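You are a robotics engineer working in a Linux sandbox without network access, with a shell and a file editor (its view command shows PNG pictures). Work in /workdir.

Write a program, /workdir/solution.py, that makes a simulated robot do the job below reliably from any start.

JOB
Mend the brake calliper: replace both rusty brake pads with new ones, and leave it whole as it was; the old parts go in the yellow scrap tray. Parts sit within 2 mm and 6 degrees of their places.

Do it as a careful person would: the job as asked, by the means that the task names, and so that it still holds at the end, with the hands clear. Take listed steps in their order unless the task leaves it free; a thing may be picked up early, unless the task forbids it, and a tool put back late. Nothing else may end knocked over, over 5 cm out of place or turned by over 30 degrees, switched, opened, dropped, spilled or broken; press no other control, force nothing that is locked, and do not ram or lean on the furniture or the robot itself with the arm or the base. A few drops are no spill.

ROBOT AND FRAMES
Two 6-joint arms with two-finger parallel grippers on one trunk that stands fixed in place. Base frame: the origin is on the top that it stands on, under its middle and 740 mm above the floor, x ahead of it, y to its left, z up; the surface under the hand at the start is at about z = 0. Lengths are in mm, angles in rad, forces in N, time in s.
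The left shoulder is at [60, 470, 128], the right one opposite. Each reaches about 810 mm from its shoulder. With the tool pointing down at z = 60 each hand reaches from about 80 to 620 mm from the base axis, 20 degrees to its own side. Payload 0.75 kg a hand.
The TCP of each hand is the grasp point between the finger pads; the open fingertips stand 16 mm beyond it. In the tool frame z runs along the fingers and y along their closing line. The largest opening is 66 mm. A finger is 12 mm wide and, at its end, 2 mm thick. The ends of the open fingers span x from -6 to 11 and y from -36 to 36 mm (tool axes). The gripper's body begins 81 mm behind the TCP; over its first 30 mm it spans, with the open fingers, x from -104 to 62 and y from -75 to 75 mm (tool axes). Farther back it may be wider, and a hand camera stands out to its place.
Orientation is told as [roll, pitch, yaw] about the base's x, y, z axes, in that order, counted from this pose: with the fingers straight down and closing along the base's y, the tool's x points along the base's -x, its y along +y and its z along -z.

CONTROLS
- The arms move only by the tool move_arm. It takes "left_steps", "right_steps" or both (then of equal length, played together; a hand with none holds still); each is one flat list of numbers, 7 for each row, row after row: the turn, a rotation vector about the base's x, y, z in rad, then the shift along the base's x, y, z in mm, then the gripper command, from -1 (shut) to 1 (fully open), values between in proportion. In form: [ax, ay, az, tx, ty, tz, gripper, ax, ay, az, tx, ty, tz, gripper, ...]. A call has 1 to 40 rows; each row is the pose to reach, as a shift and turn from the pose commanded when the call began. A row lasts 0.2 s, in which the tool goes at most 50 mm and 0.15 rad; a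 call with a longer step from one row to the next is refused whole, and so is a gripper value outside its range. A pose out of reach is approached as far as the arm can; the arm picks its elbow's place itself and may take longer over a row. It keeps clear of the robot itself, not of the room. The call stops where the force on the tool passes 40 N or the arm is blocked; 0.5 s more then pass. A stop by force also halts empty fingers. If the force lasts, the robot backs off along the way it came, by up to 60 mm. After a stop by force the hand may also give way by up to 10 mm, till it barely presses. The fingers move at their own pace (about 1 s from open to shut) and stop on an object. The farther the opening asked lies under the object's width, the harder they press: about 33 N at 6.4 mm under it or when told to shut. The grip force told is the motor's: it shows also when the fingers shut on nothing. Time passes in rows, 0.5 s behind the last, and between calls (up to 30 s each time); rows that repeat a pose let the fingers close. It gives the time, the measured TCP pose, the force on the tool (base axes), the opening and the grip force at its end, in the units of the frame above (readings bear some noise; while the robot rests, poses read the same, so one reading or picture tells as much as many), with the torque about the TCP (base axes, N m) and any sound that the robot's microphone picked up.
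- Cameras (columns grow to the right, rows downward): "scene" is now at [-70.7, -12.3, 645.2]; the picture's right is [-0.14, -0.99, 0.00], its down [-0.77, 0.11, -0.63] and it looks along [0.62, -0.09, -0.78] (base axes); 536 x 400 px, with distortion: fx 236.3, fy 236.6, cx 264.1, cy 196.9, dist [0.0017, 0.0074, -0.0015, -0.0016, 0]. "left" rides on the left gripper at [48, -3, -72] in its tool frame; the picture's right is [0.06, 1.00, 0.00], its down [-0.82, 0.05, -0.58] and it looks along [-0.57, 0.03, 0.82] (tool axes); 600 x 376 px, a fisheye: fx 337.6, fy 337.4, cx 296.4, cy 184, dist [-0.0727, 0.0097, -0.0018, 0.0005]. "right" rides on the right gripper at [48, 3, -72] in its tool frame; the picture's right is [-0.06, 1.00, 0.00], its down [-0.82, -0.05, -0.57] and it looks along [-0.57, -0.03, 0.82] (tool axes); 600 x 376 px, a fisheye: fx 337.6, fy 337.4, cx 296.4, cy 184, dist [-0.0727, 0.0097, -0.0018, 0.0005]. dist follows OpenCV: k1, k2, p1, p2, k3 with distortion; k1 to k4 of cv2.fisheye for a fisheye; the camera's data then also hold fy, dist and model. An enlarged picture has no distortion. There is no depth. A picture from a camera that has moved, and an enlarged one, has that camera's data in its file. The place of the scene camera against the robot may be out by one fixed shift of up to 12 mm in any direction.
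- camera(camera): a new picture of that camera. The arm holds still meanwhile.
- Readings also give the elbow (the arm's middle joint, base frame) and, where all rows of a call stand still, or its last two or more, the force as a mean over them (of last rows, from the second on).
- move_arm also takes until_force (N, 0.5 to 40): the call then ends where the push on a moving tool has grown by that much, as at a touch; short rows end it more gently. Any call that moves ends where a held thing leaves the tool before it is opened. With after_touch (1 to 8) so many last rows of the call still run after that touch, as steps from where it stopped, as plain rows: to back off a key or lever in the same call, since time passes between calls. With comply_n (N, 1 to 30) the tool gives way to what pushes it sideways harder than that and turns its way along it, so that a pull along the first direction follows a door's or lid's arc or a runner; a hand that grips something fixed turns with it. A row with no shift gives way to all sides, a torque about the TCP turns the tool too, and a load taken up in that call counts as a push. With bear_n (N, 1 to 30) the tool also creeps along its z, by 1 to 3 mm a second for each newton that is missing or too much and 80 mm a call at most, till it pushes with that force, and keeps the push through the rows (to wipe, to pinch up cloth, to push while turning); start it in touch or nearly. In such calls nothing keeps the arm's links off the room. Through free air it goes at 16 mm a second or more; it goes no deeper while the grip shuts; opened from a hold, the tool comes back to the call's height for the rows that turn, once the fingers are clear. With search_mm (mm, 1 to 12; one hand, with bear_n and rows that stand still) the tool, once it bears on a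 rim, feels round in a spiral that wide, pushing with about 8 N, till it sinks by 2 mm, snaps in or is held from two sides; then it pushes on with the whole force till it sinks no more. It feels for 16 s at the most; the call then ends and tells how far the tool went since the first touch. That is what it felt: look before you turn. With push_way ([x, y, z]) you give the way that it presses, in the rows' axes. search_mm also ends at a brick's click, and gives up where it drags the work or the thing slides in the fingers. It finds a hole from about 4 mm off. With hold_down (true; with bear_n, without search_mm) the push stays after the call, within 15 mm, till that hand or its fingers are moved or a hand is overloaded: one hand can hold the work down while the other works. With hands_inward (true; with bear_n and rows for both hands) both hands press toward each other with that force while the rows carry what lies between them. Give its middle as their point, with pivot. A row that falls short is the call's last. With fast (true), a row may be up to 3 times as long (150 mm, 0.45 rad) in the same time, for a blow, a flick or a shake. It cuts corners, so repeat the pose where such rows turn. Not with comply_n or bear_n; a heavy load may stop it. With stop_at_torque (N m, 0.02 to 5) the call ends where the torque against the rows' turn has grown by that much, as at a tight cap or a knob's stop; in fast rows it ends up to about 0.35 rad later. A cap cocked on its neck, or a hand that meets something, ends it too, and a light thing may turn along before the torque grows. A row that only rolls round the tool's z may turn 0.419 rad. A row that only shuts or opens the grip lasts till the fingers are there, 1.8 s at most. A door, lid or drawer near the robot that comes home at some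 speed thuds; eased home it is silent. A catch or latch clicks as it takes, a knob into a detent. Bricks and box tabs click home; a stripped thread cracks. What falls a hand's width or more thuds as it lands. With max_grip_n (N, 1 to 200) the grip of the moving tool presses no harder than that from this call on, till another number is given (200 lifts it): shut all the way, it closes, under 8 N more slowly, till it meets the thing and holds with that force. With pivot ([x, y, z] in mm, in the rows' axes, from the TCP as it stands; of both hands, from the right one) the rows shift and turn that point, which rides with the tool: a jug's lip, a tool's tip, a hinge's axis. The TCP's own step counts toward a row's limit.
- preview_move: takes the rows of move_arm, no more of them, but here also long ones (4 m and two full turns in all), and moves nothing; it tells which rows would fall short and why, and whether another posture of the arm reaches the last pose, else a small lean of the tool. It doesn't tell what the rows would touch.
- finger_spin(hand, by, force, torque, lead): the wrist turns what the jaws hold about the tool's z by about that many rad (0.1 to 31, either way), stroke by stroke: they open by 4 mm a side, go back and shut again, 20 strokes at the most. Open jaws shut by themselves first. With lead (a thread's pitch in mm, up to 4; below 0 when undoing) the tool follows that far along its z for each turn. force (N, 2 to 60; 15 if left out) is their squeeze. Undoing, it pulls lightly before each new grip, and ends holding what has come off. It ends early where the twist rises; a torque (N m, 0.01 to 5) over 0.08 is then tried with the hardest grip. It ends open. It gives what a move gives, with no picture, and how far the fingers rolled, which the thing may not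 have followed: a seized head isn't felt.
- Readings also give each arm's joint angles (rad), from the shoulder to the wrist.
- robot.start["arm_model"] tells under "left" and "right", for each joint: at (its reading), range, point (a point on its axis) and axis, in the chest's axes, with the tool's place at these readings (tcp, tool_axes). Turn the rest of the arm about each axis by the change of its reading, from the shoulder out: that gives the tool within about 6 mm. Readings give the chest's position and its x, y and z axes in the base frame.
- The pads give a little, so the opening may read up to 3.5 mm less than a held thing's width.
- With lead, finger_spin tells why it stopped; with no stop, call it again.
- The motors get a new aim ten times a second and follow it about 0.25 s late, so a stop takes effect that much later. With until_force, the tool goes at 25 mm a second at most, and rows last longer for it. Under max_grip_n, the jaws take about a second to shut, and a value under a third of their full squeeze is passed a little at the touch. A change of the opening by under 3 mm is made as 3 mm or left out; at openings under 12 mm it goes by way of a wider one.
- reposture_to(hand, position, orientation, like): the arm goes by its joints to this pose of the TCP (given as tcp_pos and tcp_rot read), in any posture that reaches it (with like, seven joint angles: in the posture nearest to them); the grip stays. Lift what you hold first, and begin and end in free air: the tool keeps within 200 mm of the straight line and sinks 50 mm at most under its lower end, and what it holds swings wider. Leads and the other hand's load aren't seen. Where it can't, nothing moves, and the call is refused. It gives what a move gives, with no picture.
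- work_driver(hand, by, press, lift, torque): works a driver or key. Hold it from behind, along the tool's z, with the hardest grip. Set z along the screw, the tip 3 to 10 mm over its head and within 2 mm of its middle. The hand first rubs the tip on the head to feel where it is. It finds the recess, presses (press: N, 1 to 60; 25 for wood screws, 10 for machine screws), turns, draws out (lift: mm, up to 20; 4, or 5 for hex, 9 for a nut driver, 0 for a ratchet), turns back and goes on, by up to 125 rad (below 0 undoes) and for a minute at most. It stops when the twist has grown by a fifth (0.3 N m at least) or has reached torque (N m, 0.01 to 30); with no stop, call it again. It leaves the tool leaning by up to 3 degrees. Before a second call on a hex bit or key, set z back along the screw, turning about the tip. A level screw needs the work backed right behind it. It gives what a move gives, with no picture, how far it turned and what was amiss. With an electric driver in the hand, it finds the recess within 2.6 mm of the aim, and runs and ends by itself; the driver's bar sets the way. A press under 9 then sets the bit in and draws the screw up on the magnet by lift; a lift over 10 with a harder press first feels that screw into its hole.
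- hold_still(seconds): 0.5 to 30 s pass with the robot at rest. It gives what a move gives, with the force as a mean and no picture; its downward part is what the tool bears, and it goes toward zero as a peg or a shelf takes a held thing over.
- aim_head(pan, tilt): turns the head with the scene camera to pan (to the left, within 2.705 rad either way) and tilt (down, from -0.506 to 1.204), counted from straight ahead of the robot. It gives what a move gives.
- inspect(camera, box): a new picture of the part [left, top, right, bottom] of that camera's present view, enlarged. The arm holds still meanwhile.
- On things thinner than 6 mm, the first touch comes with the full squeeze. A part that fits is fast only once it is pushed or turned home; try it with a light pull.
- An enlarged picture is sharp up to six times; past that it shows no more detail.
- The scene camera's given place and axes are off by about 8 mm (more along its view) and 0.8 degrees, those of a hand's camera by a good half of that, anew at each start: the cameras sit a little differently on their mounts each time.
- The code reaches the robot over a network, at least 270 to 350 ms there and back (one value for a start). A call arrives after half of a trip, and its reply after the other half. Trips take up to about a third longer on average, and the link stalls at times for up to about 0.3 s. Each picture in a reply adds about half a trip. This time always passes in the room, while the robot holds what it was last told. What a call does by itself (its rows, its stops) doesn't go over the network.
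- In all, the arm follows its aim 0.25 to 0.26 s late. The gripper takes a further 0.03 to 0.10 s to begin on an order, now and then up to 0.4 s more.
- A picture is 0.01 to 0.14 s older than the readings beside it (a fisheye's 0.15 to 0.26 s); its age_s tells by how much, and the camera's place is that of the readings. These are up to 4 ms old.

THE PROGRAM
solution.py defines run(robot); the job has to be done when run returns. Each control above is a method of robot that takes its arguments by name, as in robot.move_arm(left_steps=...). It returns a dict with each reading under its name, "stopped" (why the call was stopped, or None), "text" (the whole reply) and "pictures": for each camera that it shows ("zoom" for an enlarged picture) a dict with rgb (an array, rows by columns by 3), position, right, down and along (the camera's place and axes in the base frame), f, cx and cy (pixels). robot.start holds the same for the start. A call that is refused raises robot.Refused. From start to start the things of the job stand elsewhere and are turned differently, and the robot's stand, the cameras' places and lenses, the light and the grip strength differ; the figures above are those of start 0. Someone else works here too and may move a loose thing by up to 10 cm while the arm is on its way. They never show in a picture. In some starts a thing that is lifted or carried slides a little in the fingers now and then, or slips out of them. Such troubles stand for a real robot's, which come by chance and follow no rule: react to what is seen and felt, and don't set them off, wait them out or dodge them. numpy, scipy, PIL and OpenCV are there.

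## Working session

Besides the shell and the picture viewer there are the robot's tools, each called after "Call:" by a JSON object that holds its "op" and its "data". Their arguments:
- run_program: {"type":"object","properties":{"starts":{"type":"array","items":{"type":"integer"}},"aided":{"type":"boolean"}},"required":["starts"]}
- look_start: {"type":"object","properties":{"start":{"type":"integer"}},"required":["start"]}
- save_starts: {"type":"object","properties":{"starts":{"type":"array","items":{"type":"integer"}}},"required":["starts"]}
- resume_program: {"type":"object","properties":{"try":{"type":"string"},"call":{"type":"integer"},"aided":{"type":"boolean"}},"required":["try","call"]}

Start 0 reads:
time: 0.0
left_tcp_pos: [287.6, 15.6, 245.6]
left_tcp_rot: [0.021, 0.012, -0.007]
left_wrist_force: [0.8, -0.4, -0.3]
left_moment: [0.02, -0.01, 0.02]
left_grip_width: 66.0
left_grip_force: 0.0
left_joint angles: [1.107, 0.731, 0.0, 0.377, 0.002, 2.058, 1.098]
left_elbow: [170.3, 251.1, 311.1]
right_tcp_pos: [306.6, -364.5, 339.1]
right_tcp_rot: [-0.007, 0.016, 0.0]
right_wrist_force: [0.0, -0.5, 0.1]
right_moment: [-0.01, 0.06, -0.02]
right_grip_width: 66.0
right_grip_force: 0.0
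right_joint angles: [0.405, -0.227, 0.0, 1.438, 0.0, 1.948, 0.403]
right_elbow: [52.1, -474.1, 433.7]
chest position: [0.1, -0.2, 127.9]
chest axes: [[1.0, 0.0004, 0.0], [-0.0004, 1.0, 0.0], [0.0, 0.0, 1.0]]
head pan, tilt: [-0.136, 0.89]
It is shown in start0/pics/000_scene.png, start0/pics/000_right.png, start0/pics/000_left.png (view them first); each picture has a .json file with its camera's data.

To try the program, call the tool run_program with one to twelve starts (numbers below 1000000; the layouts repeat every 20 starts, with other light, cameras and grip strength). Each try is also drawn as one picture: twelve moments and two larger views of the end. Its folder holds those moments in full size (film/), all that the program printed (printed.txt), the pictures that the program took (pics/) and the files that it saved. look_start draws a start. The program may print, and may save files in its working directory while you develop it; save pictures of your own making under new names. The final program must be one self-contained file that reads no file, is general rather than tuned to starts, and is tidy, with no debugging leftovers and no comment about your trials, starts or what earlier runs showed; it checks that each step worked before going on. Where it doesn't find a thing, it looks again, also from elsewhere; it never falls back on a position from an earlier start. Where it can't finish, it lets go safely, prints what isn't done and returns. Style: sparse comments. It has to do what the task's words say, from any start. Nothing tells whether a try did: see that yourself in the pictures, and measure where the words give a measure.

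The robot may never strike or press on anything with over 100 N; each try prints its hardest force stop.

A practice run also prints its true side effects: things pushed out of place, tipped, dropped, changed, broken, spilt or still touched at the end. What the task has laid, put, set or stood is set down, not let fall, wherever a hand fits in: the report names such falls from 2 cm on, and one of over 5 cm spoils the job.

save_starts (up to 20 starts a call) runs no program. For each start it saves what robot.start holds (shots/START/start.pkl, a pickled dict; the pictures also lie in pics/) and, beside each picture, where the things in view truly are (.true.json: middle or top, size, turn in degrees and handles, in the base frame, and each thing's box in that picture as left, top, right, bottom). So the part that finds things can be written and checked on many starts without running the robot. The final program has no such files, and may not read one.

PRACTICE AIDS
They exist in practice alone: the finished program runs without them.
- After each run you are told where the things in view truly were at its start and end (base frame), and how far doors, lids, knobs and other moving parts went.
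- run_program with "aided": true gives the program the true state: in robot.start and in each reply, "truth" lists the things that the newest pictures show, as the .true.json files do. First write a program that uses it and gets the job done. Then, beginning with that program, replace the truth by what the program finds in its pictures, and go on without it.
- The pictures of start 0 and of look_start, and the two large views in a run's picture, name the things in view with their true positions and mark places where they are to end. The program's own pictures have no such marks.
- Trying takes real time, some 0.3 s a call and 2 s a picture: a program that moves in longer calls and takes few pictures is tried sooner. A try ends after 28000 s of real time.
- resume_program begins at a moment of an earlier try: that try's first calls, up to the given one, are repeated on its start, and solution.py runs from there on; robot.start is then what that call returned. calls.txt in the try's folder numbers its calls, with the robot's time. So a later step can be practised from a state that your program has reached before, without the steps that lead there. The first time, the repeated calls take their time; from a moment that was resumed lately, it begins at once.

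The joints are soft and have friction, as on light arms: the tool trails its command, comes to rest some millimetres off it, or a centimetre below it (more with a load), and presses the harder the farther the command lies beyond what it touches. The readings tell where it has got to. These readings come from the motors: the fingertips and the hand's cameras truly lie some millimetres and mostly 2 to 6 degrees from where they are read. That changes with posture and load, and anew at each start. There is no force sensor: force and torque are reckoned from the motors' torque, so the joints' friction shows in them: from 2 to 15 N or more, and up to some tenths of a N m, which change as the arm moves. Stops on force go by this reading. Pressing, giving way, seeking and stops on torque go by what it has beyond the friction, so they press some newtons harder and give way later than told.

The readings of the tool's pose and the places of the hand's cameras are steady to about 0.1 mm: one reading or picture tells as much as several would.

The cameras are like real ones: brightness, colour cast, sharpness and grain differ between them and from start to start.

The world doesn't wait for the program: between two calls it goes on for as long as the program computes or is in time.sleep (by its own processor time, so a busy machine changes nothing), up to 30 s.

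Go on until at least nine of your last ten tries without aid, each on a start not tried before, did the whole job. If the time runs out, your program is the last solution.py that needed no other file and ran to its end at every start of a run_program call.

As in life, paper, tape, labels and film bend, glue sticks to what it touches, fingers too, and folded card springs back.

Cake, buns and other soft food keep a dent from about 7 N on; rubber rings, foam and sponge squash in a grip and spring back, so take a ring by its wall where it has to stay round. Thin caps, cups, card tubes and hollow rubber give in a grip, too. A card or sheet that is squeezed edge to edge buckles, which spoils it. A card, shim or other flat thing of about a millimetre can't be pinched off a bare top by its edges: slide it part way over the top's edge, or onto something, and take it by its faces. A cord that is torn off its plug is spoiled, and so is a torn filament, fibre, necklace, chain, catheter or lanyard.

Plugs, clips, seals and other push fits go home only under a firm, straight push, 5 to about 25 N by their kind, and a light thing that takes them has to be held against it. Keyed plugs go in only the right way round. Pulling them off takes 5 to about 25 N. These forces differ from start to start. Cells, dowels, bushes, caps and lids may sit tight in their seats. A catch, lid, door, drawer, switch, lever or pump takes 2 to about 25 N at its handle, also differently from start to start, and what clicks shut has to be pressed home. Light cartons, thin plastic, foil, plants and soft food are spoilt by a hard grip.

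```bash
cd /workdir; ls -laR . | head -50; cat start0/pics/*.json; nproc; free -g; python3 -c "import cv2, scipy, numpy; print(cv2.__version__, scipy.__version__, numpy.__version__)"
```

```text
.:
total 16
drwxr-xr-x  4 agent agent 4096 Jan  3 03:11 .
drwxr-xr-x 22 root  root  4096 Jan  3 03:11 ..
drwxr-xr-x  2 agent agent 4096 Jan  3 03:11 pics
drwxr-xr-x  3 agent agent 4096 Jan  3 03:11 start0

./pics:
total 8
drwxr-xr-x 2 agent agent 4096 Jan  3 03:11 .
drwxr-xr-x 4 agent agent 4096 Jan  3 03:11 ..

./start0:
total 12
drwxr-xr-x 3 agent agent 4096 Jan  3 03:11 .
drwxr-xr-x 4 agent agent 4096 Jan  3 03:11 ..
drwxr-xr-x 2 agent agent 4096 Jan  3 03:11 pics

./start0/pics:
total 904
drwxr-xr-x 2 agent agent   4096 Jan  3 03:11 .
drwxr-xr-x 3 agent agent   4096 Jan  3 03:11 ..
-rw-r--r-- 1 agent agent    269 Jan  1  1970 000_left.json
-rw-r--r-- 1 agent agent 253985 Jan  1  1970 000_left.png
-rw-r--r-- 1 agent agent    274 Jan  1  1970 000_right.json
-rw-r--r-- 1 agent agent 280755 Jan  1  1970 000_right.png
-rw-r--r-- 1 agent agent    275 Jan  1  1970 000_scene.json
-rw-r--r-- 1 agent agent 360856 Jan  1  1970 000_scene.png
{"position": [241.0, 10.3, 319.1], "right": [-0.0524, 0.9984, 0.02], "down": [0.8232, 0.0318, 0.5667], "along": [0.5652, 0.0462, -0.8237], "f": 337.6, "cx": 296.4, "cy": 184.0, "fy": 337.4, "dist": [-0.0727, 0.0097, -0.0018, 0.0005], "model": "fisheye", "age_s": 0.223}{"position": [260.1, -361.1, 409.5], "right": [0.0591, 0.9982, -0.0105], "down": [0.8258, -0.043, 0.5624], "along": [0.5609, -0.0419, -0.8268], "f": 337.6, "cx": 296.4, "cy": 184.0, "fy": 337.4, "dist": [-0.0727, 0.0097, -0.0018, 0.0005], "model": "fisheye", "age_s": 0.218}{"position": [-70.7, -12.3, 645.2], "right": [-0.1354, -0.9908, 0.0], "down": [-0.7705, 0.1053, -0.6287], "along":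 [0.6229, -0.0851, -0.7777], "f": 236.3, "cx": 264.1, "cy": 196.9, "fy": 236.6, "dist": [0.0017, 0.0074, -0.0015, -0.0016, 0], "model": "radial", "age_s": 0.036}2
               total        used        free      shared  buff/cache   available
Mem:               3           0           3           0           0           3
Swap:              0           0           0
4.12.0 1.16.1 2.3.5
```

View /workdir/start0/pics/000_scene.png

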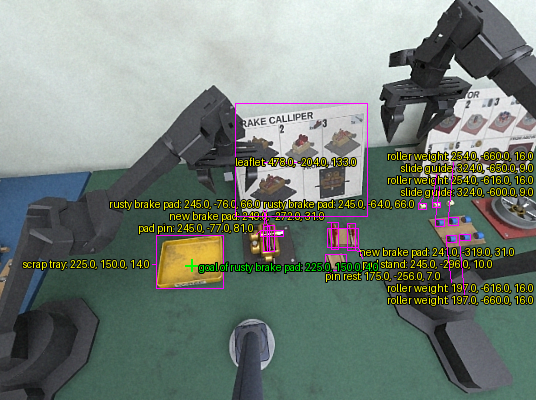

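View /workdir/start0/pics/000_right.png

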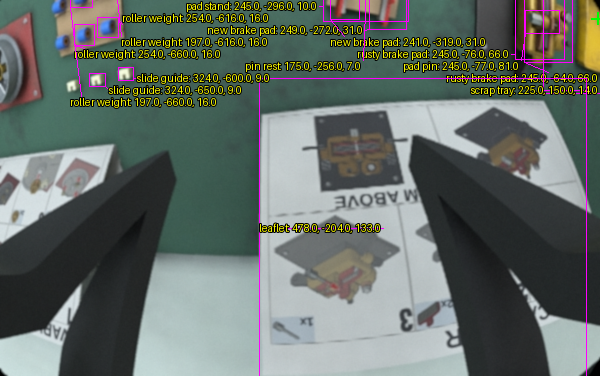

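View /workdir/start0/pics/000_left.png

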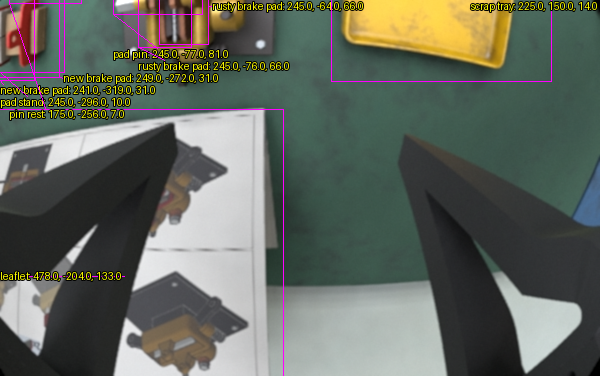

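Call:
{"op": "save_starts", "data": {"starts": [0,1,2,3,4,5,6,7,8,9,10,11,12,13,14,15,16,17,18,19]}}

```text
shots/0: start.pkl, pics/000_scene.true.json, pics/000_right.true.json, pics/000_left.true.json
shots/1: start.pkl, pics/000_scene.true.json, pics/000_right.true.json, pics/000_left.true.json
shots/2: start.pkl, pics/000_scene.true.json, pics/000_right.true.json, pics/000_left.true.json
shots/3: start.pkl, pics/000_scene.true.json, pics/000_right.true.json, pics/000_left.true.json
shots/4: start.pkl, pics/000_scene.true.json, pics/000_right.true.json, pics/000_left.true.json
shots/5: start.pkl, pics/000_scene.true.json, pics/000_right.true.json, pics/000_left.true.json
shots/6: start.pkl, pics/000_scene.true.json, pics/000_right.true.json, pics/000_left.true.json
shots/7: start.pkl, pics/000_scene.true.json, pics/000_right.true.json, pics/000_left.true.json
shots/8: start.pkl, pics/000_scene.true.json, pics/000_right.true.json, pics/000_left.true.json
shots/9: start.pkl, pics/000_scene.true.json, pics/000_right.true.json, pics/000_left.true.json
shots/10: start.pkl, pics/000_scene.true.json, pics/000_right.true.json, pics/000_left.true.json
shots/11: start.pkl, pics/000_scene.true.json, pics/000_right.true.json, pics/000_left.true.json
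shots/12: start.pkl, pics/000_scene.true.json, pics/000_right.true.json, pics/000_left.true.json
shots/13: start.pkl, pics/000_scene.true.json, pics/000_right.true.json, pics/000_left.true.json
shots/14: start.pkl, pics/000_scene.true.json, pics/000_right.true.json, pics/000_left.true.json
shots/15: start.pkl, pics/000_scene.true.json, pics/000_right.true.json, pics/000_left.true.json
shots/16: start.pkl, pics/000_scene.true.json, pics/000_right.true.json, pics/000_left.true.json
shots/17: start.pkl, pics/000_scene.true.json, pics/000_right.true.json, pics/000_left.true.json
shots/18: start.pkl, pics/000_scene.true.json, pics/000_right.true.json, pics/000_left.true.json
shots/19: start.pkl, pics/000_scene.true.json, pics/000_right.true.json, pics/000_left.true.json
```

```bash
cd /workdir; ls shots/0 shots/0/pics; cat shots/0/pics/000_scene.true.json; echo; python3 -c "
import pickle
d=pickle.load(open('shots/0/start.pkl','rb'))
for k,v in d.items():
    if k=='pictures':
        for c,p in v.items(): print(c,{a:(b if a!='rgb' else b.shape) for a,b in p.items()})
    else: print(k,':',v)
"
```

```text
shots/0:
pics
start.pkl

shots/0/pics:
000_left.json
000_left.png
000_left.true.json
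000_right.json
000_right.png
000_right.true.json
000_scene.json
000_scene.png
000_scene.true.json
{"time_s": 0.0, "things": [{"name": "new brake pad", "centre": [249.0, -272.0, 31.0], "size": [8.0, 76.0, 51.0], "yaw": 81.0, "tilt": 3, "foot_top_z": [6.0, 57.0], "box": [331, 222, 338, 249]}, {"name": "new brake pad", "centre": [241.0, -319.0, 31.0], "size": [8.0, 76.0, 51.0], "yaw": -99.0, "tilt": 3, "foot_top_z": [6.0, 57.0], "box": [347, 223, 355, 250]}, {"name": "pad pin", "centre": [245.0, -77.0, 81.0], "size": [14.0, 12.0, 63.0], "yaw": -90.0, "tilt": 90, "foot_top_z": [74.0, 88.0], "box": [260, 230, 283, 236]}, {"name": "rusty brake pad", "centre": [245.0, -64.0, 66.0], "size": [8.0, 76.0, 51.0], "yaw": 90.0, "tilt": 1, "foot_top_z": [40.0, 91.0], "box": [263, 226, 269, 251]}, {"name": "rusty brake pad", "centre": [245.0, -76.0, 66.0], "size": [8.0, 76.0, 51.0], "yaw": -90.0, "tilt": 1, "foot_top_z": [40.0, 91.0], "box": [267, 225, 274, 251]}, {"name": "yellow scrap tray", "top": [225.0, 150.0, 4.0], "size": [156.0, 116.0], "yaw": -90.0}, {"name": "scrap tray", "centre": [225.0, 150.0, 14.0], "size": [170.0, 130.0, 28.0], "yaw": -90.0, "tilt": 0, "foot_top_z": [0.0, 28.0], "box": [156, 235, 223, 288]}, {"name": "leaflet", "centre": [478.0, -204.0, 133.0], "size": [420.0, 193.0, 265.0], "yaw": -85.0, "tilt": 0, "foot_top_z": [0.0, 265.0], "box": [235, 103, 367, 216]}, {"name": "pad stand", "centre": [245.0, -296.0, 10.0], "size": [80.0, 52.0, 20.0], "yaw": -99.0, "tilt": 0, "foot_top_z": [0.0, 20.0], "box": [327, 228, 358, 247]}, {"name": "pin rest", "centre": [175.0, -256.0, 7.0], "size": [52.0, 40.0, 14.0], "yaw": -90.0, "tilt": 0, "foot_top_z": [0.0, 14.0], "box": [325, 254, 346, 270]}, {"name": "slide guide", "centre": [324.0, -600.0, 9.0], "size": [13.0, 16.0, 17.0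], "yaw": 0.0, "tilt": 0, "foot_top_z": [0.0, 17.0], "box": [418, 203, 426, 209]}, {"name": "roller weight", "centre": [254.0, -616.0, 16.0], "size": [20.0, 20.0, 15.0], "yaw": -180.0, "tilt": 90, "foot_top_z": [5.0, 27.0], "box": [435, 219, 444, 226]}, {"name": "roller weight", "centre": [197.0, -616.0, 16.0], "size": [20.0, 20.0, 15.0], "yaw": 0.0, "tilt": 90, "foot_top_z": [5.0, 27.0], "box": [446, 235, 456, 242]}, {"name": "slide guide", "centre": [324.0, -650.0, 9.0], "size": [13.0, 16.0, 17.0], "yaw": 0.0, "tilt": 0, "foot_top_z": [0.0, 17.0], "box": [432, 202, 440, 207]}, {"name": "roller weight", "centre": [254.0, -660.0, 16.0], "size": [20.0, 20.0, 15.0], "yaw": -180.0, "tilt": 90, "foot_top_z": [5.0, 27.0], "box": [448, 217, 458, 225]}, {"name": "roller weight", "centre": [197.0, -660.0, 16.0], "size": [20.0, 20.0, 15.0], "yaw": 0.0, "tilt": 90, "foot_top_z": [5.0, 27.0], "box": [459, 234, 470, 240]}]}
stopped : None
text : time: 0.0
left_tcp_pos: [287.6, 15.6, 245.6]
left_tcp_rot: [0.021, 0.012, -0.007]
left_wrist_force: [0.8, -0.4, -0.3]
left_moment: [0.02, -0.01, 0.02]
left_grip_width: 66.0
left_grip_force: 0.0
left_joint angles: [1.107, 0.731, 0.0, 0.377, 0.002, 2.058, 1.098]
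left_elbow: [170.3, 251.1, 311.1]
right_tcp_pos: [306.6, -364.5, 339.1]
right_tcp_rot: [-0.007, 0.016, 0.0]
right_wrist_force: [0.0, -0.5, 0.1]
right_moment: [-0.01, 0.06, -0.02]
right_grip_width: 66.0
right_grip_force: 0.0
right_joint angles: [0.405, -0.227, 0.0, 1.438, 0.0, 1.948, 0.403]
right_elbow: [52.1, -474.1, 433.7]
chest position: [0.1, -0.2, 127.9]
chest axes: [[1.0, 0.0004, 0.0], [-0.0004, 1.0, 0.0], [0.0, 0.0, 1.0]]
head pan, tilt: [-0.136, 0.89]
time : 0.0
left_tcp_pos : [287.6, 15.6, 245.6]
left_tcp_rot : [0.021, 0.012, -0.007]
left_wrist_force : [0.8, -0.4, -0.3]
left_moment : [0.02, -0.01, 0.02]
left_grip_width : 66.0
left_grip_force : 0.0
left_joint angles : [1.107, 0.731, 0.0, 0.377, 0.002, 2.058, 1.098]
left_elbow : [170.3, 251.1, 311.1]
right_tcp_pos : [306.6, -364.5, 339.1]
right_tcp_rot : [-0.007, 0.016, 0.0]
right_wrist_force : [0.0, -0.5, 0.1]
right_moment : [-0.01, 0.06, -0.02]
right_grip_width : 66.0
right_grip_force : 0.0
right_joint angles : [0.405, -0.227, 0.0, 1.438, 0.0, 1.948, 0.403]
right_elbow : [52.1, -474.1, 433.7]
chest position : [0.1, -0.2, 127.9]
chest axes : [[1.0, 0.0004, 0.0], [-0.0004, 1.0, 0.0], [0.0, 0.0, 1.0]]
head pan, tilt : [-0.136, 0.89]
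scene {'position': array([-70.7, -12.3, 645.2]), 'right': array([-0.1354, -0.9908,  0.    ]), 'down': array([-0.7705,  0.1053, -0.6287]), 'along': array([ 0.6229, -0.0851, -0.7777]), 'f': 236.3, 'cx': 264.1, 'cy': 196.9, 'fy': 236.6, 'dist': array([ 0.0017,  0.0074, -0.0015, -0.0016,  0.    ]), 'model': 'radial', 'age_s': 0.036, 'rgb': (400, 536, 3)}
right {'position': array([ 260.1, -361.1,  409.5]), 'right': array([ 0.0591,  0.9982, -0.0105]), 'down': array([ 0.8258, -0.043 ,  0.5624]), 'along': array([ 0.5609, -0.0419, -0.8268]), 'f': 337.6, 'cx': 296.4, 'cy': 184.0, 'fy': 337.4, 'dist': array([-0.0727,  0.0097, -0.0018,  0.0005]), 'model': 'fisheye', 'age_s': 0.218, 'rgb': (376, 600, 3)}
left {'position': array([241. ,  10.3, 319.1]), 'right': array([-0.0524,  0.9984,  0.02  ]), 'down': array([0.8232, 0.0318, 0.5667]), 'along': array([ 0.5652,  0.0462, -0.8237]), 'f': 337.6, 'cx': 296.4, 'cy': 184.0, 'fy': 337.4, 'dist': array([-0.0727,  0.0097, -0.0018,  0.0005]), 'model': 'fisheye', 'age_s': 0.223, 'rgb': (376, 600, 3)}
arm_model : {'left': {'at': [1.10602, 0.73164, 0.0, 0.37664, 0.00157, 2.05809, 1.09764], 'range': [[-3.05433, 3.05433], [-1.81514, 1.22173], [0.0, 0.0], [0.03491, 3.10669], [-3.05433, 3.05433], [-1.8326, 2.19911], [-3.05433, 3.05433]], 'point': [[60.0, 470.0, -48.0], [60.0, 470.0, 0.0], [60.0, 470.0, 0.0], [169.7, 251.2, 183.5], [249.9, 91.2, 272.7], [290.1, 11.2, 317.3], [288.8, 13.5, 212.6]], 'axis': [[0.0, 0.0, -1.0], [0.8939, 0.4483, 0.0], [0.0, 0.0, 0.0], [0.8939, 0.4483, 0.0], [-0.4012, 0.8, -0.4462], [0.8942, 0.4477, -0.0014], [0.0123, -0.0216, 0.9997]], 'slides': [False, False, False, False, False, False, False], 'tcp': [287.7, 15.5, 117.6], 'tool_axes': [[-0.9999, 0.0081, 0.0117], [0.0084, 0.9997, 0.0215], [-0.0115, 0.0216, -0.9997]]}, 'right':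 {'at': [0.40439, -0.22637, 0.0, 1.43902, -0.00035, 1.94761, 0.40352], 'range': [[-3.05433, 3.05433], [-1.81514, 1.22173], [0.0, 0.0], [0.03491, 3.10669], [-3.05433, 3.05433], [-1.8326, 2.19911], [-3.05433, 3.05433]], 'point': [[60.0, -470.0, -48.0], [60.0, -470.0, 0.0], [60.0, -470.0, 0.0], [51.4, -473.7, 305.7], [223.6, -400.0, 375.9], [309.7, -363.1, 410.9], [308.0, -363.9, 306.2]], 'axis': [[0.0, 0.0, 1.0], [-0.3934, 0.9193, 0.0], [0.0, 0.0, 0.0], [-0.3934, 0.9193, 0.0], [0.861, 0.3685, 0.3506], [-0.3933, 0.9194, -0.0004], [-0.0169, -0.0077, -0.9998]], 'slides': [False, False, False, False, False, False, False], 'tcp': [306.4, -364.7, 211.2], 'tool_axes': [[-0.9999, 0.0001, 0.0161], [0.0, 1.0, -0.0077], [-0.0161, -0.0077, -0.9998]]}}
```

```bash
cd /workdir; python3 -c "
from PIL import Image
ims=[Image.open(f'shots/{i}/pics/000_scene.png') for i in range(20)]
for k in range(2):
    W=Image.new('RGB',(536*3,400*4))
    for i in range(10): W.paste(ims[k*10+i],((i%3)*536,(i//3)*400))
    W.save(f'/tmp/m{k}.png')
"
```

```text
(no output)
```

View /tmp/m0.png

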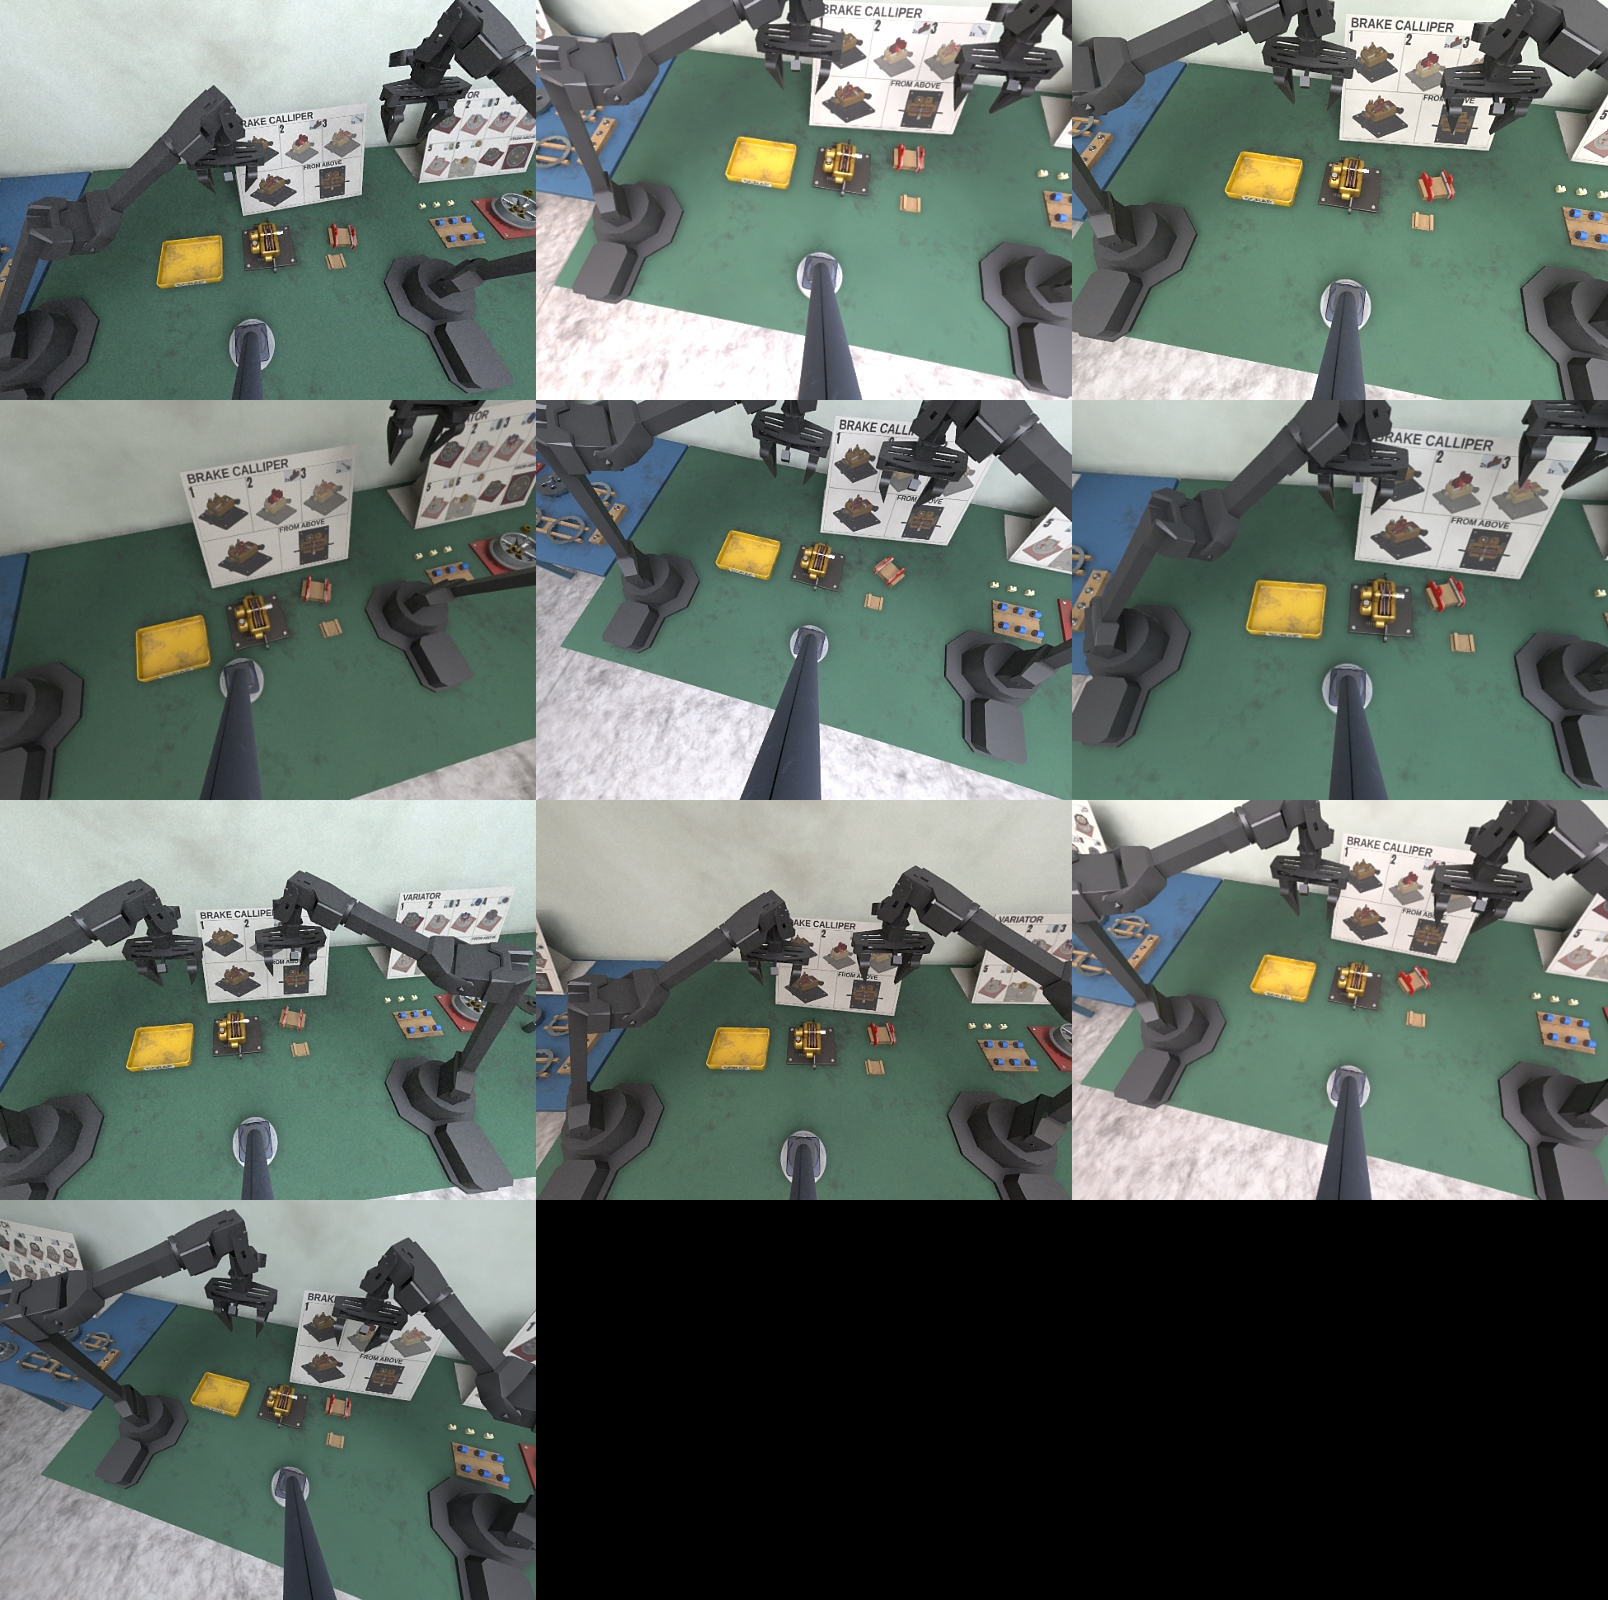

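```bash
cd /workdir; python3 -c "
import json,pickle
for i in range(20):
    d=json.load(open(f'shots/{i}/pics/000_scene.true.json'))
    s=pickle.load(open(f'shots/{i}/start.pkl','rb'))
    print('---',i, s['left_tcp_pos'], s['right_tcp_pos'], s['head pan, tilt'], s['chest position'])
    for t in d['things']:
        if any(k in t['name'] for k in ['pad','pin rest','leaflet','calli']) or t['name']=='scrap tray':
            print('  ',t['name'],t.get('centre'),t['size'],t['yaw'],t.get('tilt'))
"
```

```text
--- 0 [287.6, 15.6, 245.6] [306.6, -364.5, 339.1] [-0.136, 0.89] [0.1, -0.2, 127.9]
   new brake pad [249.0, -272.0, 31.0] [8.0, 76.0, 51.0] 81.0 3
   new brake pad [241.0, -319.0, 31.0] [8.0, 76.0, 51.0] -99.0 3
   pad pin [245.0, -77.0, 81.0] [14.0, 12.0, 63.0] -90.0 90
   rusty brake pad [245.0, -64.0, 66.0] [8.0, 76.0, 51.0] 90.0 1
   rusty brake pad [245.0, -76.0, 66.0] [8.0, 76.0, 51.0] -90.0 1
   scrap tray [225.0, 150.0, 14.0] [170.0, 130.0, 28.0] -90.0 0
   leaflet [478.0, -204.0, 133.0] [420.0, 193.0, 265.0] -85.0 0
   pad stand [245.0, -296.0, 10.0] [80.0, 52.0, 20.0] -99.0 0
   pin rest [175.0, -256.0, 7.0] [52.0, 40.0, 14.0] -90.0 0
--- 1 [337.0, 105.9, 246.5] [340.6, -241.6, 247.5] [0.169, 1.143] [-0.1, 0.0, 128.0]
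   new brake pad [355.0, -171.0, 31.0] [8.0, 76.0, 51.0] 92.0 3
   new brake pad [357.0, -219.0, 31.0] [8.0, 76.0, 51.0] -88.0 3
   pad pin [295.0, -27.0, 81.0] [14.0, 12.0, 63.0] -90.0 90
   rusty brake pad [295.0, -14.0, 66.0] [8.0, 76.0, 51.0] 90.0 1
   rusty brake pad [295.0, -26.0, 66.0] [8.0, 76.0, 51.0] -90.0 1
   pad stand [356.0, -195.0, 10.0] [80.0, 52.0, 20.0] -88.0 0
   scrap tray [275.0, 200.0, 14.0] [170.0, 130.0, 28.0] -90.0 0
   pin rest [225.0, -206.0, 7.0] [52.0, 40.0, 14.0] -90.0 0
   leaflet [548.0, -106.0, 133.0] [420.0, 193.0, 265.0] -85.0 0
--- 2 [329.1, 127.8, 246.2] [307.3, -173.1, 247.7] [0.154, 1.077] [-0.0, 0.0, 128.0]
   new brake pad [316.0, -162.0, 31.0] [8.0, 76.0, 51.0] 108.0 3
   new brake pad [331.0, -207.0, 31.0] [8.0, 76.0, 51.0] -72.0 3
   pad pin [295.0, 23.0, 81.0] [14.0, 12.0, 63.0] -90.0 90
   rusty brake pad [295.0, 36.0, 66.0] [8.0, 76.0, 51.0] 90.0 1
   rusty brake pad [295.0, 24.0, 66.0] [8.0, 76.0, 51.0] -90.0 1
   pad stand [324.0, -185.0, 10.0] [80.0, 52.0, 20.0] -72.0 0
   pin rest [225.0, -156.0, 7.0] [52.0, 40.0, 14.0] -90.0 0
   scrap tray [275.0, 250.0, 14.0] [170.0, 130.0, 28.0] -90.0 0
   leaflet [555.0, -116.0, 133.0] [420.0, 193.0, 265.0] -85.0 0
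--- 3 [299.8, 469.4, 316.9] [289.3, -423.3, 322.5] [-0.251, 1.098] [-0.1, 0.1, 127.9]
   new brake pad [197.0, -232.0, 31.0] [8.0, 76.0, 51.0] 66.0 3
   new brake pad [178.0, -275.0, 31.0] [8.0, 76.0, 51.0] -114.0 3
   pad pin [145.0, -77.0, 81.0] [14.0, 12.0, 63.0] -90.0 90
   rusty brake pad [145.0, -64.0, 66.0] [8.0, 76.0, 51.0] 90.0 1
   rusty brake pad [145.0, -76.0, 66.0] [8.0, 76.0, 51.0] -90.0 1
   leaflet [371.0, -180.0, 133.0] [420.0, 193.0, 265.0] -90.0 0
   pad stand [188.0, -253.0, 10.0] [80.0, 52.0, 20.0] -114.0 0
--- 4 [325.9, 137.2, 246.4] [329.8, -122.5, 246.4] [0.265, 1.201] [0.0, 0.1, 128.0]
   new brake pad [296.0, -165.0, 31.0] [8.0, 76.0, 51.0] 53.0 3
   new brake pad [268.0, -203.0, 31.0] [8.0, 76.0, 51.0] -127.0 3
   pad pin [245.0, 23.0, 81.0] [14.0, 12.0, 63.0] -90.0 90
   rusty brake pad [245.0, 36.0, 66.0] [8.0, 76.0, 51.0] 90.0 1
   rusty brake pad [245.0, 24.0, 66.0] [8.0, 76.0, 51.0] -90.0 1
   leaflet [501.0, -139.0, 133.0] [420.0, 193.0, 265.0] -82.0 0
   pad stand [282.0, -184.0, 10.0] [80.0, 52.0, 20.0] -127.0 0
   scrap tray [225.0, 250.0, 14.0] [170.0, 130.0, 28.0] -90.0 0
   pin rest [175.0, -156.0, 7.0] [52.0, 40.0, 14.0] -90.0 0
--- 5 [287.1, 11.4, 245.7] [305.0, -286.7, 310.4] [0.072, 1.119] [0.0, 0.0, 128.1]
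   new brake pad [232.0, -201.0, 31.0] [8.0, 76.0, 51.0] 109.0 3
   new brake pad [248.0, -246.0, 31.0] [8.0, 76.0, 51.0] -71.0 3
   pad pin [195.0, -77.0, 81.0] [14.0, 12.0, 63.0] -90.0 90
   rusty brake pad [195.0, -64.0, 66.0] [8.0, 76.0, 51.0] 90.0 1
   rusty brake pad [195.0, -76.0, 66.0] [8.0, 76.0, 51.0] -90.0 1
   leaflet [414.0, -216.0, 133.0] [420.0, 193.0, 265.0] -94.0 0
   scrap tray [175.0, 150.0, 14.0] [170.0, 130.0, 28.0] -90.0 0
   pad stand [240.0, -224.0, 10.0] [80.0, 52.0, 20.0] -71.0 0
   pin rest [125.0, -256.0, 7.0] [52.0, 40.0, 14.0] -90.0 0
--- 6 [318.4, 154.2, 247.0] [332.6, -114.3, 246.5] [-0.124, 0.901] [0.1, -0.0, 127.9]
   new brake pad [338.0, -129.0, 31.0] [8.0, 76.0, 51.0] 69.0 3
   new brake pad [321.0, -174.0, 31.0] [8.0, 76.0, 51.0] -111.0 3
   pad pin [295.0, 23.0, 81.0] [14.0, 12.0, 63.0] -90.0 90
   rusty brake pad [295.0, 36.0, 66.0] [8.0, 76.0, 51.0] 90.0 1
   rusty brake pad [295.0, 24.0, 66.0] [8.0, 76.0, 51.0] -90.0 1
   pad stand [330.0, -151.0, 10.0] [80.0, 52.0, 20.0] -111.0 0
   leaflet [525.0, -85.0, 133.0] [420.0, 193.0, 265.0] -91.0 0
   scrap tray [275.0, 250.0, 14.0] [170.0, 130.0, 28.0] -90.0 0
   pin rest [225.0, -156.0, 7.0] [52.0, 40.0, 14.0] -90.0 0
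--- 7 [343.7, 79.8, 246.0] [312.6, -165.4, 289.2] [0.026, 0.862] [-0.1, 0.1, 128.0]
   new brake pad [331.0, -221.0, 31.0] [8.0, 76.0, 51.0] 93.0 3
   new brake pad [333.0, -268.0, 31.0] [8.0, 76.0, 51.0] -87.0 3
   pad pin [295.0, -27.0, 81.0] [14.0, 12.0, 63.0] -90.0 90
   rusty brake pad [295.0, -14.0, 66.0] [8.0, 76.0, 51.0] 90.0 1
   rusty brake pad [295.0, -26.0, 66.0] [8.0, 76.0, 51.0] -90.0 1
   scrap tray [275.0, 200.0, 14.0] [170.0, 130.0, 28.0] -90.0 0
   pad stand [332.0, -244.0, 10.0] [80.0, 52.0, 20.0] -87.0 0
   pin rest [225.0, -206.0, 7.0] [52.0, 40.0, 14.0] -90.0 0
   leaflet [533.0, -109.0, 133.0] [420.0, 193.0, 265.0] -96.0 0
--- 8 [321.6, 146.2, 246.8] [318.3, -152.7, 280.1] [0.222, 1.061] [-0.2, 0.1, 127.8]
   new brake pad [333.0, -120.0, 31.0] [8.0, 76.0, 51.0] 126.0 3
   new brake pad [361.0, -159.0, 31.0] [8.0, 76.0, 51.0] -54.0 3
   pad pin [295.0, 23.0, 81.0] [14.0, 12.0, 63.0] -90.0 90
   rusty brake pad [295.0, 36.0, 66.0] [8.0, 76.0, 51.0] 90.0 1
   rusty brake pad [295.0, 24.0, 66.0] [8.0, 76.0, 51.0] -90.0 1
   scrap tray [275.0, 250.0, 14.0] [170.0, 130.0, 28.0] -90.0 0
   pad stand [347.0, -139.0, 10.0] [80.0, 52.0, 20.0] -54.0 0
   pin rest [225.0, -156.0, 7.0] [52.0, 40.0, 14.0] -90.0 0
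   leaflet [558.0, -65.0, 133.0] [420.0, 193.0, 265.0] -92.0 0
--- 9 [284.9, 210.1, 280.0] [345.9, -64.7, 245.6] [0.293, 1.047] [-0.2, 0.0, 127.9]
   new brake pad [290.0, -73.0, 31.0] [8.0, 76.0, 51.0] 91.0 3
   new brake pad [292.0, -121.0, 31.0] [8.0, 76.0, 51.0] -89.0 3
   pad pin [245.0, 73.0, 81.0] [14.0, 12.0, 63.0] -90.0 90
   rusty brake pad [245.0, 86.0, 66.0] [8.0, 76.0, 51.0] 90.0 1
   rusty brake pad [245.0, 74.0, 66.0] [8.0, 76.0, 51.0] -90.0 1
   leaflet [467.0, -115.0, 133.0] [420.0, 193.0, 265.0] -84.0 0
   pad stand [291.0, -97.0, 10.0] [80.0, 52.0, 20.0] -89.0 0
   scrap tray [225.0, 300.0, 14.0] [170.0, 130.0, 28.0] -90.0 0
   pin rest [175.0, -106.0, 7.0] [52.0, 40.0, 14.0] -90.0 0
--- 10 [396.5, 468.9, 307.4] [261.7, -389.8, 313.8] [-0.309, 1.103] [-0.0, 0.1, 127.8]
   new brake pad [200.0, -274.0, 31.0] [8.0, 76.0, 51.0] 83.0 3
   new brake pad [194.0, -321.0, 31.0] [8.0, 76.0, 51.0] -97.0 3
   pad pin [195.0, -77.0, 81.0] [14.0, 12.0, 63.0] -90.0 90
   rusty brake pad [195.0, -64.0, 66.0] [8.0, 76.0, 51.0] 90.0 1
   rusty brake pad [195.0, -76.0, 66.0] [8.0, 76.0, 51.0] -90.0 1
   pad stand [197.0, -298.0, 10.0] [80.0, 52.0, 20.0] -97.0 0
   pin rest [125.0, -256.0, 7.0] [52.0, 40.0, 14.0] -90.0 0
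   leaflet [428.0, -147.0, 133.0] [420.0, 193.0, 265.0] -87.0 0
--- 11 [318.6, 152.9, 246.7] [320.9, -147.0, 276.3] [-0.136, 1.086] [0.1, -0.0, 128.0]
   new brake pad [367.0, -190.0, 31.0] [8.0, 76.0, 51.0] 98.0 3
   new brake pad [374.0, -238.0, 31.0] [8.0, 76.0, 51.0] -82.0 3
   pad pin [345.0, 23.0, 81.0] [14.0, 12.0, 63.0] -90.0 90
   rusty brake pad [345.0, 36.0, 66.0] [8.0, 76.0, 51.0] 90.0 1
   rusty brake pad [345.0, 24.0, 66.0] [8.0, 76.0, 51.0] -90.0 1
   scrap tray [325.0, 250.0, 14.0] [170.0, 130.0, 28.0] -90.0 0
   pin rest [275.0, -156.0, 7.0] [52.0, 40.0, 14.0] -90.0 0
   pad stand [371.0, -214.0, 10.0] [80.0, 52.0, 20.0] -82.0 0
   leaflet [568.0, -98.0, 133.0] [420.0, 193.0, 265.0] -89.0 0
--- 12 [286.9, 24.9, 245.9] [270.6, -228.2, 307.8] [-0.209, 1.0] [0.0, 0.0, 127.8]
   new brake pad [370.0, -291.0, 31.0] [8.0, 76.0, 51.0] 81.0 3
   new brake pad [362.0, -338.0, 31.0] [8.0, 76.0, 51.0] -99.0 3
   pad pin [345.0, -77.0, 81.0] [14.0, 12.0, 63.0] -90.0 90
   rusty brake pad [345.0, -64.0, 66.0] [8.0, 76.0, 51.0] 90.0 1
   rusty brake pad [345.0, -76.0, 66.0] [8.0, 76.0, 51.0] -90.0 1
   scrap tray [325.0, 150.0, 14.0] [170.0, 130.0, 28.0] -90.0 0
   pin rest [275.0, -256.0, 7.0] [52.0, 40.0, 14.0] -90.0 0
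   pad stand [366.0, -314.0, 10.0] [80.0, 52.0, 20.0] -99.0 0
   leaflet [590.0, -93.0, 133.0] [420.0, 193.0, 265.0] -84.0 0
--- 13 [335.8, 108.7, 246.0] [337.4, -247.5, 248.1] [0.333, 1.183] [0.1, -0.2, 128.0]
   new brake pad [287.0, -156.0, 31.0] [8.0, 76.0, 51.0] 113.0 3
   new brake pad [305.0, -200.0, 31.0] [8.0, 76.0, 51.0] -67.0 3
   pad pin [245.0, -27.0, 81.0] [14.0, 12.0, 63.0] -90.0 90
   rusty brake pad [245.0, -14.0, 66.0] [8.0, 76.0, 51.0] 90.0 1
   rusty brake pad [245.0, -26.0, 66.0] [8.0, 76.0, 51.0] -90.0 1
   leaflet [501.0, -195.0, 133.0] [420.0, 193.0, 265.0] -84.0 0
   pad stand [296.0, -178.0, 10.0] [80.0, 52.0, 20.0] -67.0 0
   scrap tray [225.0, 200.0, 14.0] [170.0, 130.0, 28.0] -90.0 0
   pin rest [175.0, -206.0, 7.0] [52.0, 40.0, 14.0] -90.0 0
--- 14 [289.6, 204.3, 304.7] [344.7, -67.1, 245.3] [0.197, 1.101] [-0.1, 0.0, 128.0]
   new brake pad [286.0, -48.0, 31.0] [8.0, 76.0, 51.0] 102.0 3
   new brake pad [296.0, -95.0, 31.0] [8.0, 76.0, 51.0] -78.0 3
   pad pin [245.0, 73.0, 81.0] [14.0, 12.0, 63.0] -90.0 90
   rusty brake pad [245.0, 86.0, 66.0] [8.0, 76.0, 51.0] 90.0 1
   rusty brake pad [245.0, 74.0, 66.0] [8.0, 76.0, 51.0] -90.0 1
   leaflet [464.0, -40.0, 133.0] [420.0, 193.0, 265.0] -95.0 0
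   pad stand [291.0, -71.0, 10.0] [80.0, 52.0, 20.0] -78.0 0
   pin rest [175.0, -106.0, 7.0] [52.0, 40.0, 14.0] -90.0 0
   scrap tray [225.0, 300.0, 14.0] [170.0, 130.0, 28.0] -90.0 0
--- 15 [305.5, 179.8, 247.1] [347.2, -57.5, 245.6] [0.361, 1.047] [-0.1, -0.0, 128.0]
   new brake pad [309.0, -131.0, 31.0] [8.0, 76.0, 51.0] 129.0 3
   new brake pad [339.0, -168.0, 31.0] [8.0, 76.0, 51.0] -51.0 3
   pad pin [245.0, 73.0, 81.0] [14.0, 12.0, 63.0] -90.0 90
   rusty brake pad [245.0, 86.0, 66.0] [8.0, 76.0, 51.0] 90.0 1
   rusty brake pad [245.0, 74.0, 66.0] [8.0, 76.0, 51.0] -90.0 1
   leaflet [506.0, -67.0, 133.0] [420.0, 193.0, 265.0] -94.0 0
   pad stand [324.0, -149.0, 10.0] [80.0, 52.0, 20.0] -51.0 0
   scrap tray [225.0, 300.0, 14.0] [170.0, 130.0, 28.0] -90.0 0
   pin rest [175.0, -106.0, 7.0] [52.0, 40.0, 14.0] -90.0 0
--- 16 [299.8, 471.4, 319.2] [258.3, -401.6, 325.1] [-0.175, 1.077] [0.1, -0.1, 128.1]
   new brake pad [169.0, -279.0, 31.0] [8.0, 76.0, 51.0] 122.0 3
   new brake pad [194.0, -319.0, 31.0] [8.0, 76.0, 51.0] -58.0 3
   pad pin [145.0, -77.0, 81.0] [14.0, 12.0, 63.0] -90.0 90
   rusty brake pad [145.0, -64.0, 66.0] [8.0, 76.0, 51.0] 90.0 1
   rusty brake pad [145.0, -76.0, 66.0] [8.0, 76.0, 51.0] -90.0 1
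   pad stand [181.0, -299.0, 10.0] [80.0, 52.0, 20.0] -58.0 0
   pin rest [75.0, -256.0, 7.0] [52.0, 40.0, 14.0] -90.0 0
--- 17 [327.8, 132.5, 276.5] [308.4, -172.6, 299.2] [0.183, 0.93] [-0.0, -0.0, 128.0]
   new brake pad [310.0, -196.0, 31.0] [8.0, 76.0, 51.0] 114.0 3
   new brake pad [329.0, -239.0, 31.0] [8.0, 76.0, 51.0] -66.0 3
   pad pin [295.0, 23.0, 81.0] [14.0, 12.0, 63.0] -90.0 90
   rusty brake pad [295.0, 36.0, 66.0] [8.0, 76.0, 51.0] 90.0 1
   rusty brake pad [295.0, 24.0, 66.0] [8.0, 76.0, 51.0] -90.0 1
   pad stand [319.0, -218.0, 10.0] [80.0, 52.0, 20.0] -66.0 0
   scrap tray [275.0, 250.0, 14.0] [170.0, 130.0, 28.0] -90.0 0
   pin rest [225.0, -156.0, 7.0] [52.0, 40.0, 14.0] -90.0 0
   leaflet [549.0, -134.0, 133.0] [420.0, 193.0, 265.0] -95.0 0
--- 18 [287.7, 15.5, 245.5] [307.5, -332.9, 274.3] [0.012, 1.201] [-0.1, 0.1, 127.9]
   new brake pad [258.0, -184.0, 31.0] [8.0, 76.0, 51.0] 90.0 3
   new brake pad [258.0, -231.0, 31.0] [8.0, 76.0, 51.0] -90.0 3
   pad pin [195.0, -77.0, 81.0] [14.0, 12.0, 63.0] -90.0 90
   rusty brake pad [195.0, -64.0, 66.0] [8.0, 76.0, 51.0] 90.0 1
   rusty brake pad [195.0, -76.0, 66.0] [8.0, 76.0, 51.0] -90.0 1
   leaflet [466.0, -258.0, 133.0] [420.0, 193.0, 265.0] -90.0 0
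   scrap tray [175.0, 150.0, 14.0] [170.0, 130.0, 28.0] -90.0 0
   pad stand [258.0, -207.0, 10.0] [80.0, 52.0, 20.0] -90.0 0
   pin rest [125.0, -256.0, 7.0] [52.0, 40.0, 14.0] -90.0 0
--- 19 [314.3, 162.5, 247.0] [330.1, -120.5, 246.7] [0.316, 0.864] [-0.0, -0.1, 127.9]
   new brake pad [323.0, -155.0, 31.0] [8.0, 76.0, 51.0] 85.0 3
   new brake pad [319.0, -202.0, 31.0] [8.0, 76.0, 51.0] -95.0 3
   pad pin [295.0, 23.0, 81.0] [14.0, 12.0, 63.0] -90.0 90
   rusty brake pad [295.0, 36.0, 66.0] [8.0, 76.0, 51.0] 90.0 1
   rusty brake pad [295.0, 24.0, 66.0] [8.0, 76.0, 51.0] -90.0 1
   pad stand [321.0, -179.0, 10.0] [80.0, 52.0, 20.0] -95.0 0
   scrap tray [275.0, 250.0, 14.0] [170.0, 130.0, 28.0] -90.0 0
   leaflet [548.0, -138.0, 133.0] [420.0, 193.0, 265.0] -81.0 0
   pin rest [225.0, -156.0, 7.0] [52.0, 40.0, 14.0] -90.0 0
```

```bash
cd /workdir; cat > solution.py <<'EOF'
import numpy as np
from PIL import Image
def run(robot):
    s=robot.start
    print(s.keys())
    def z(name,cam,box):
        r=robot.inspect(camera=cam,box=box)
        p=r['pictures']['zoom']
        print(name,{k:(v if k!='rgb' else v.shape) for k,v in p.items()})
        print(r['text'])
    z('leaf','scene',[178,40,356,192])
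    z('l1','scene',[185,70,245,135])
    z('l2','scene',[240,55,305,125])
    z('l3','scene',[295,48,356,118])
    z('l4','scene',[200,125,280,190])
    z('l5','scene',[275,115,352,178])
    z('cal','scene',[222,182,302,252])
    z('stand','scene',[290,165,360,245])
EOF
```

```text
(no output)
```

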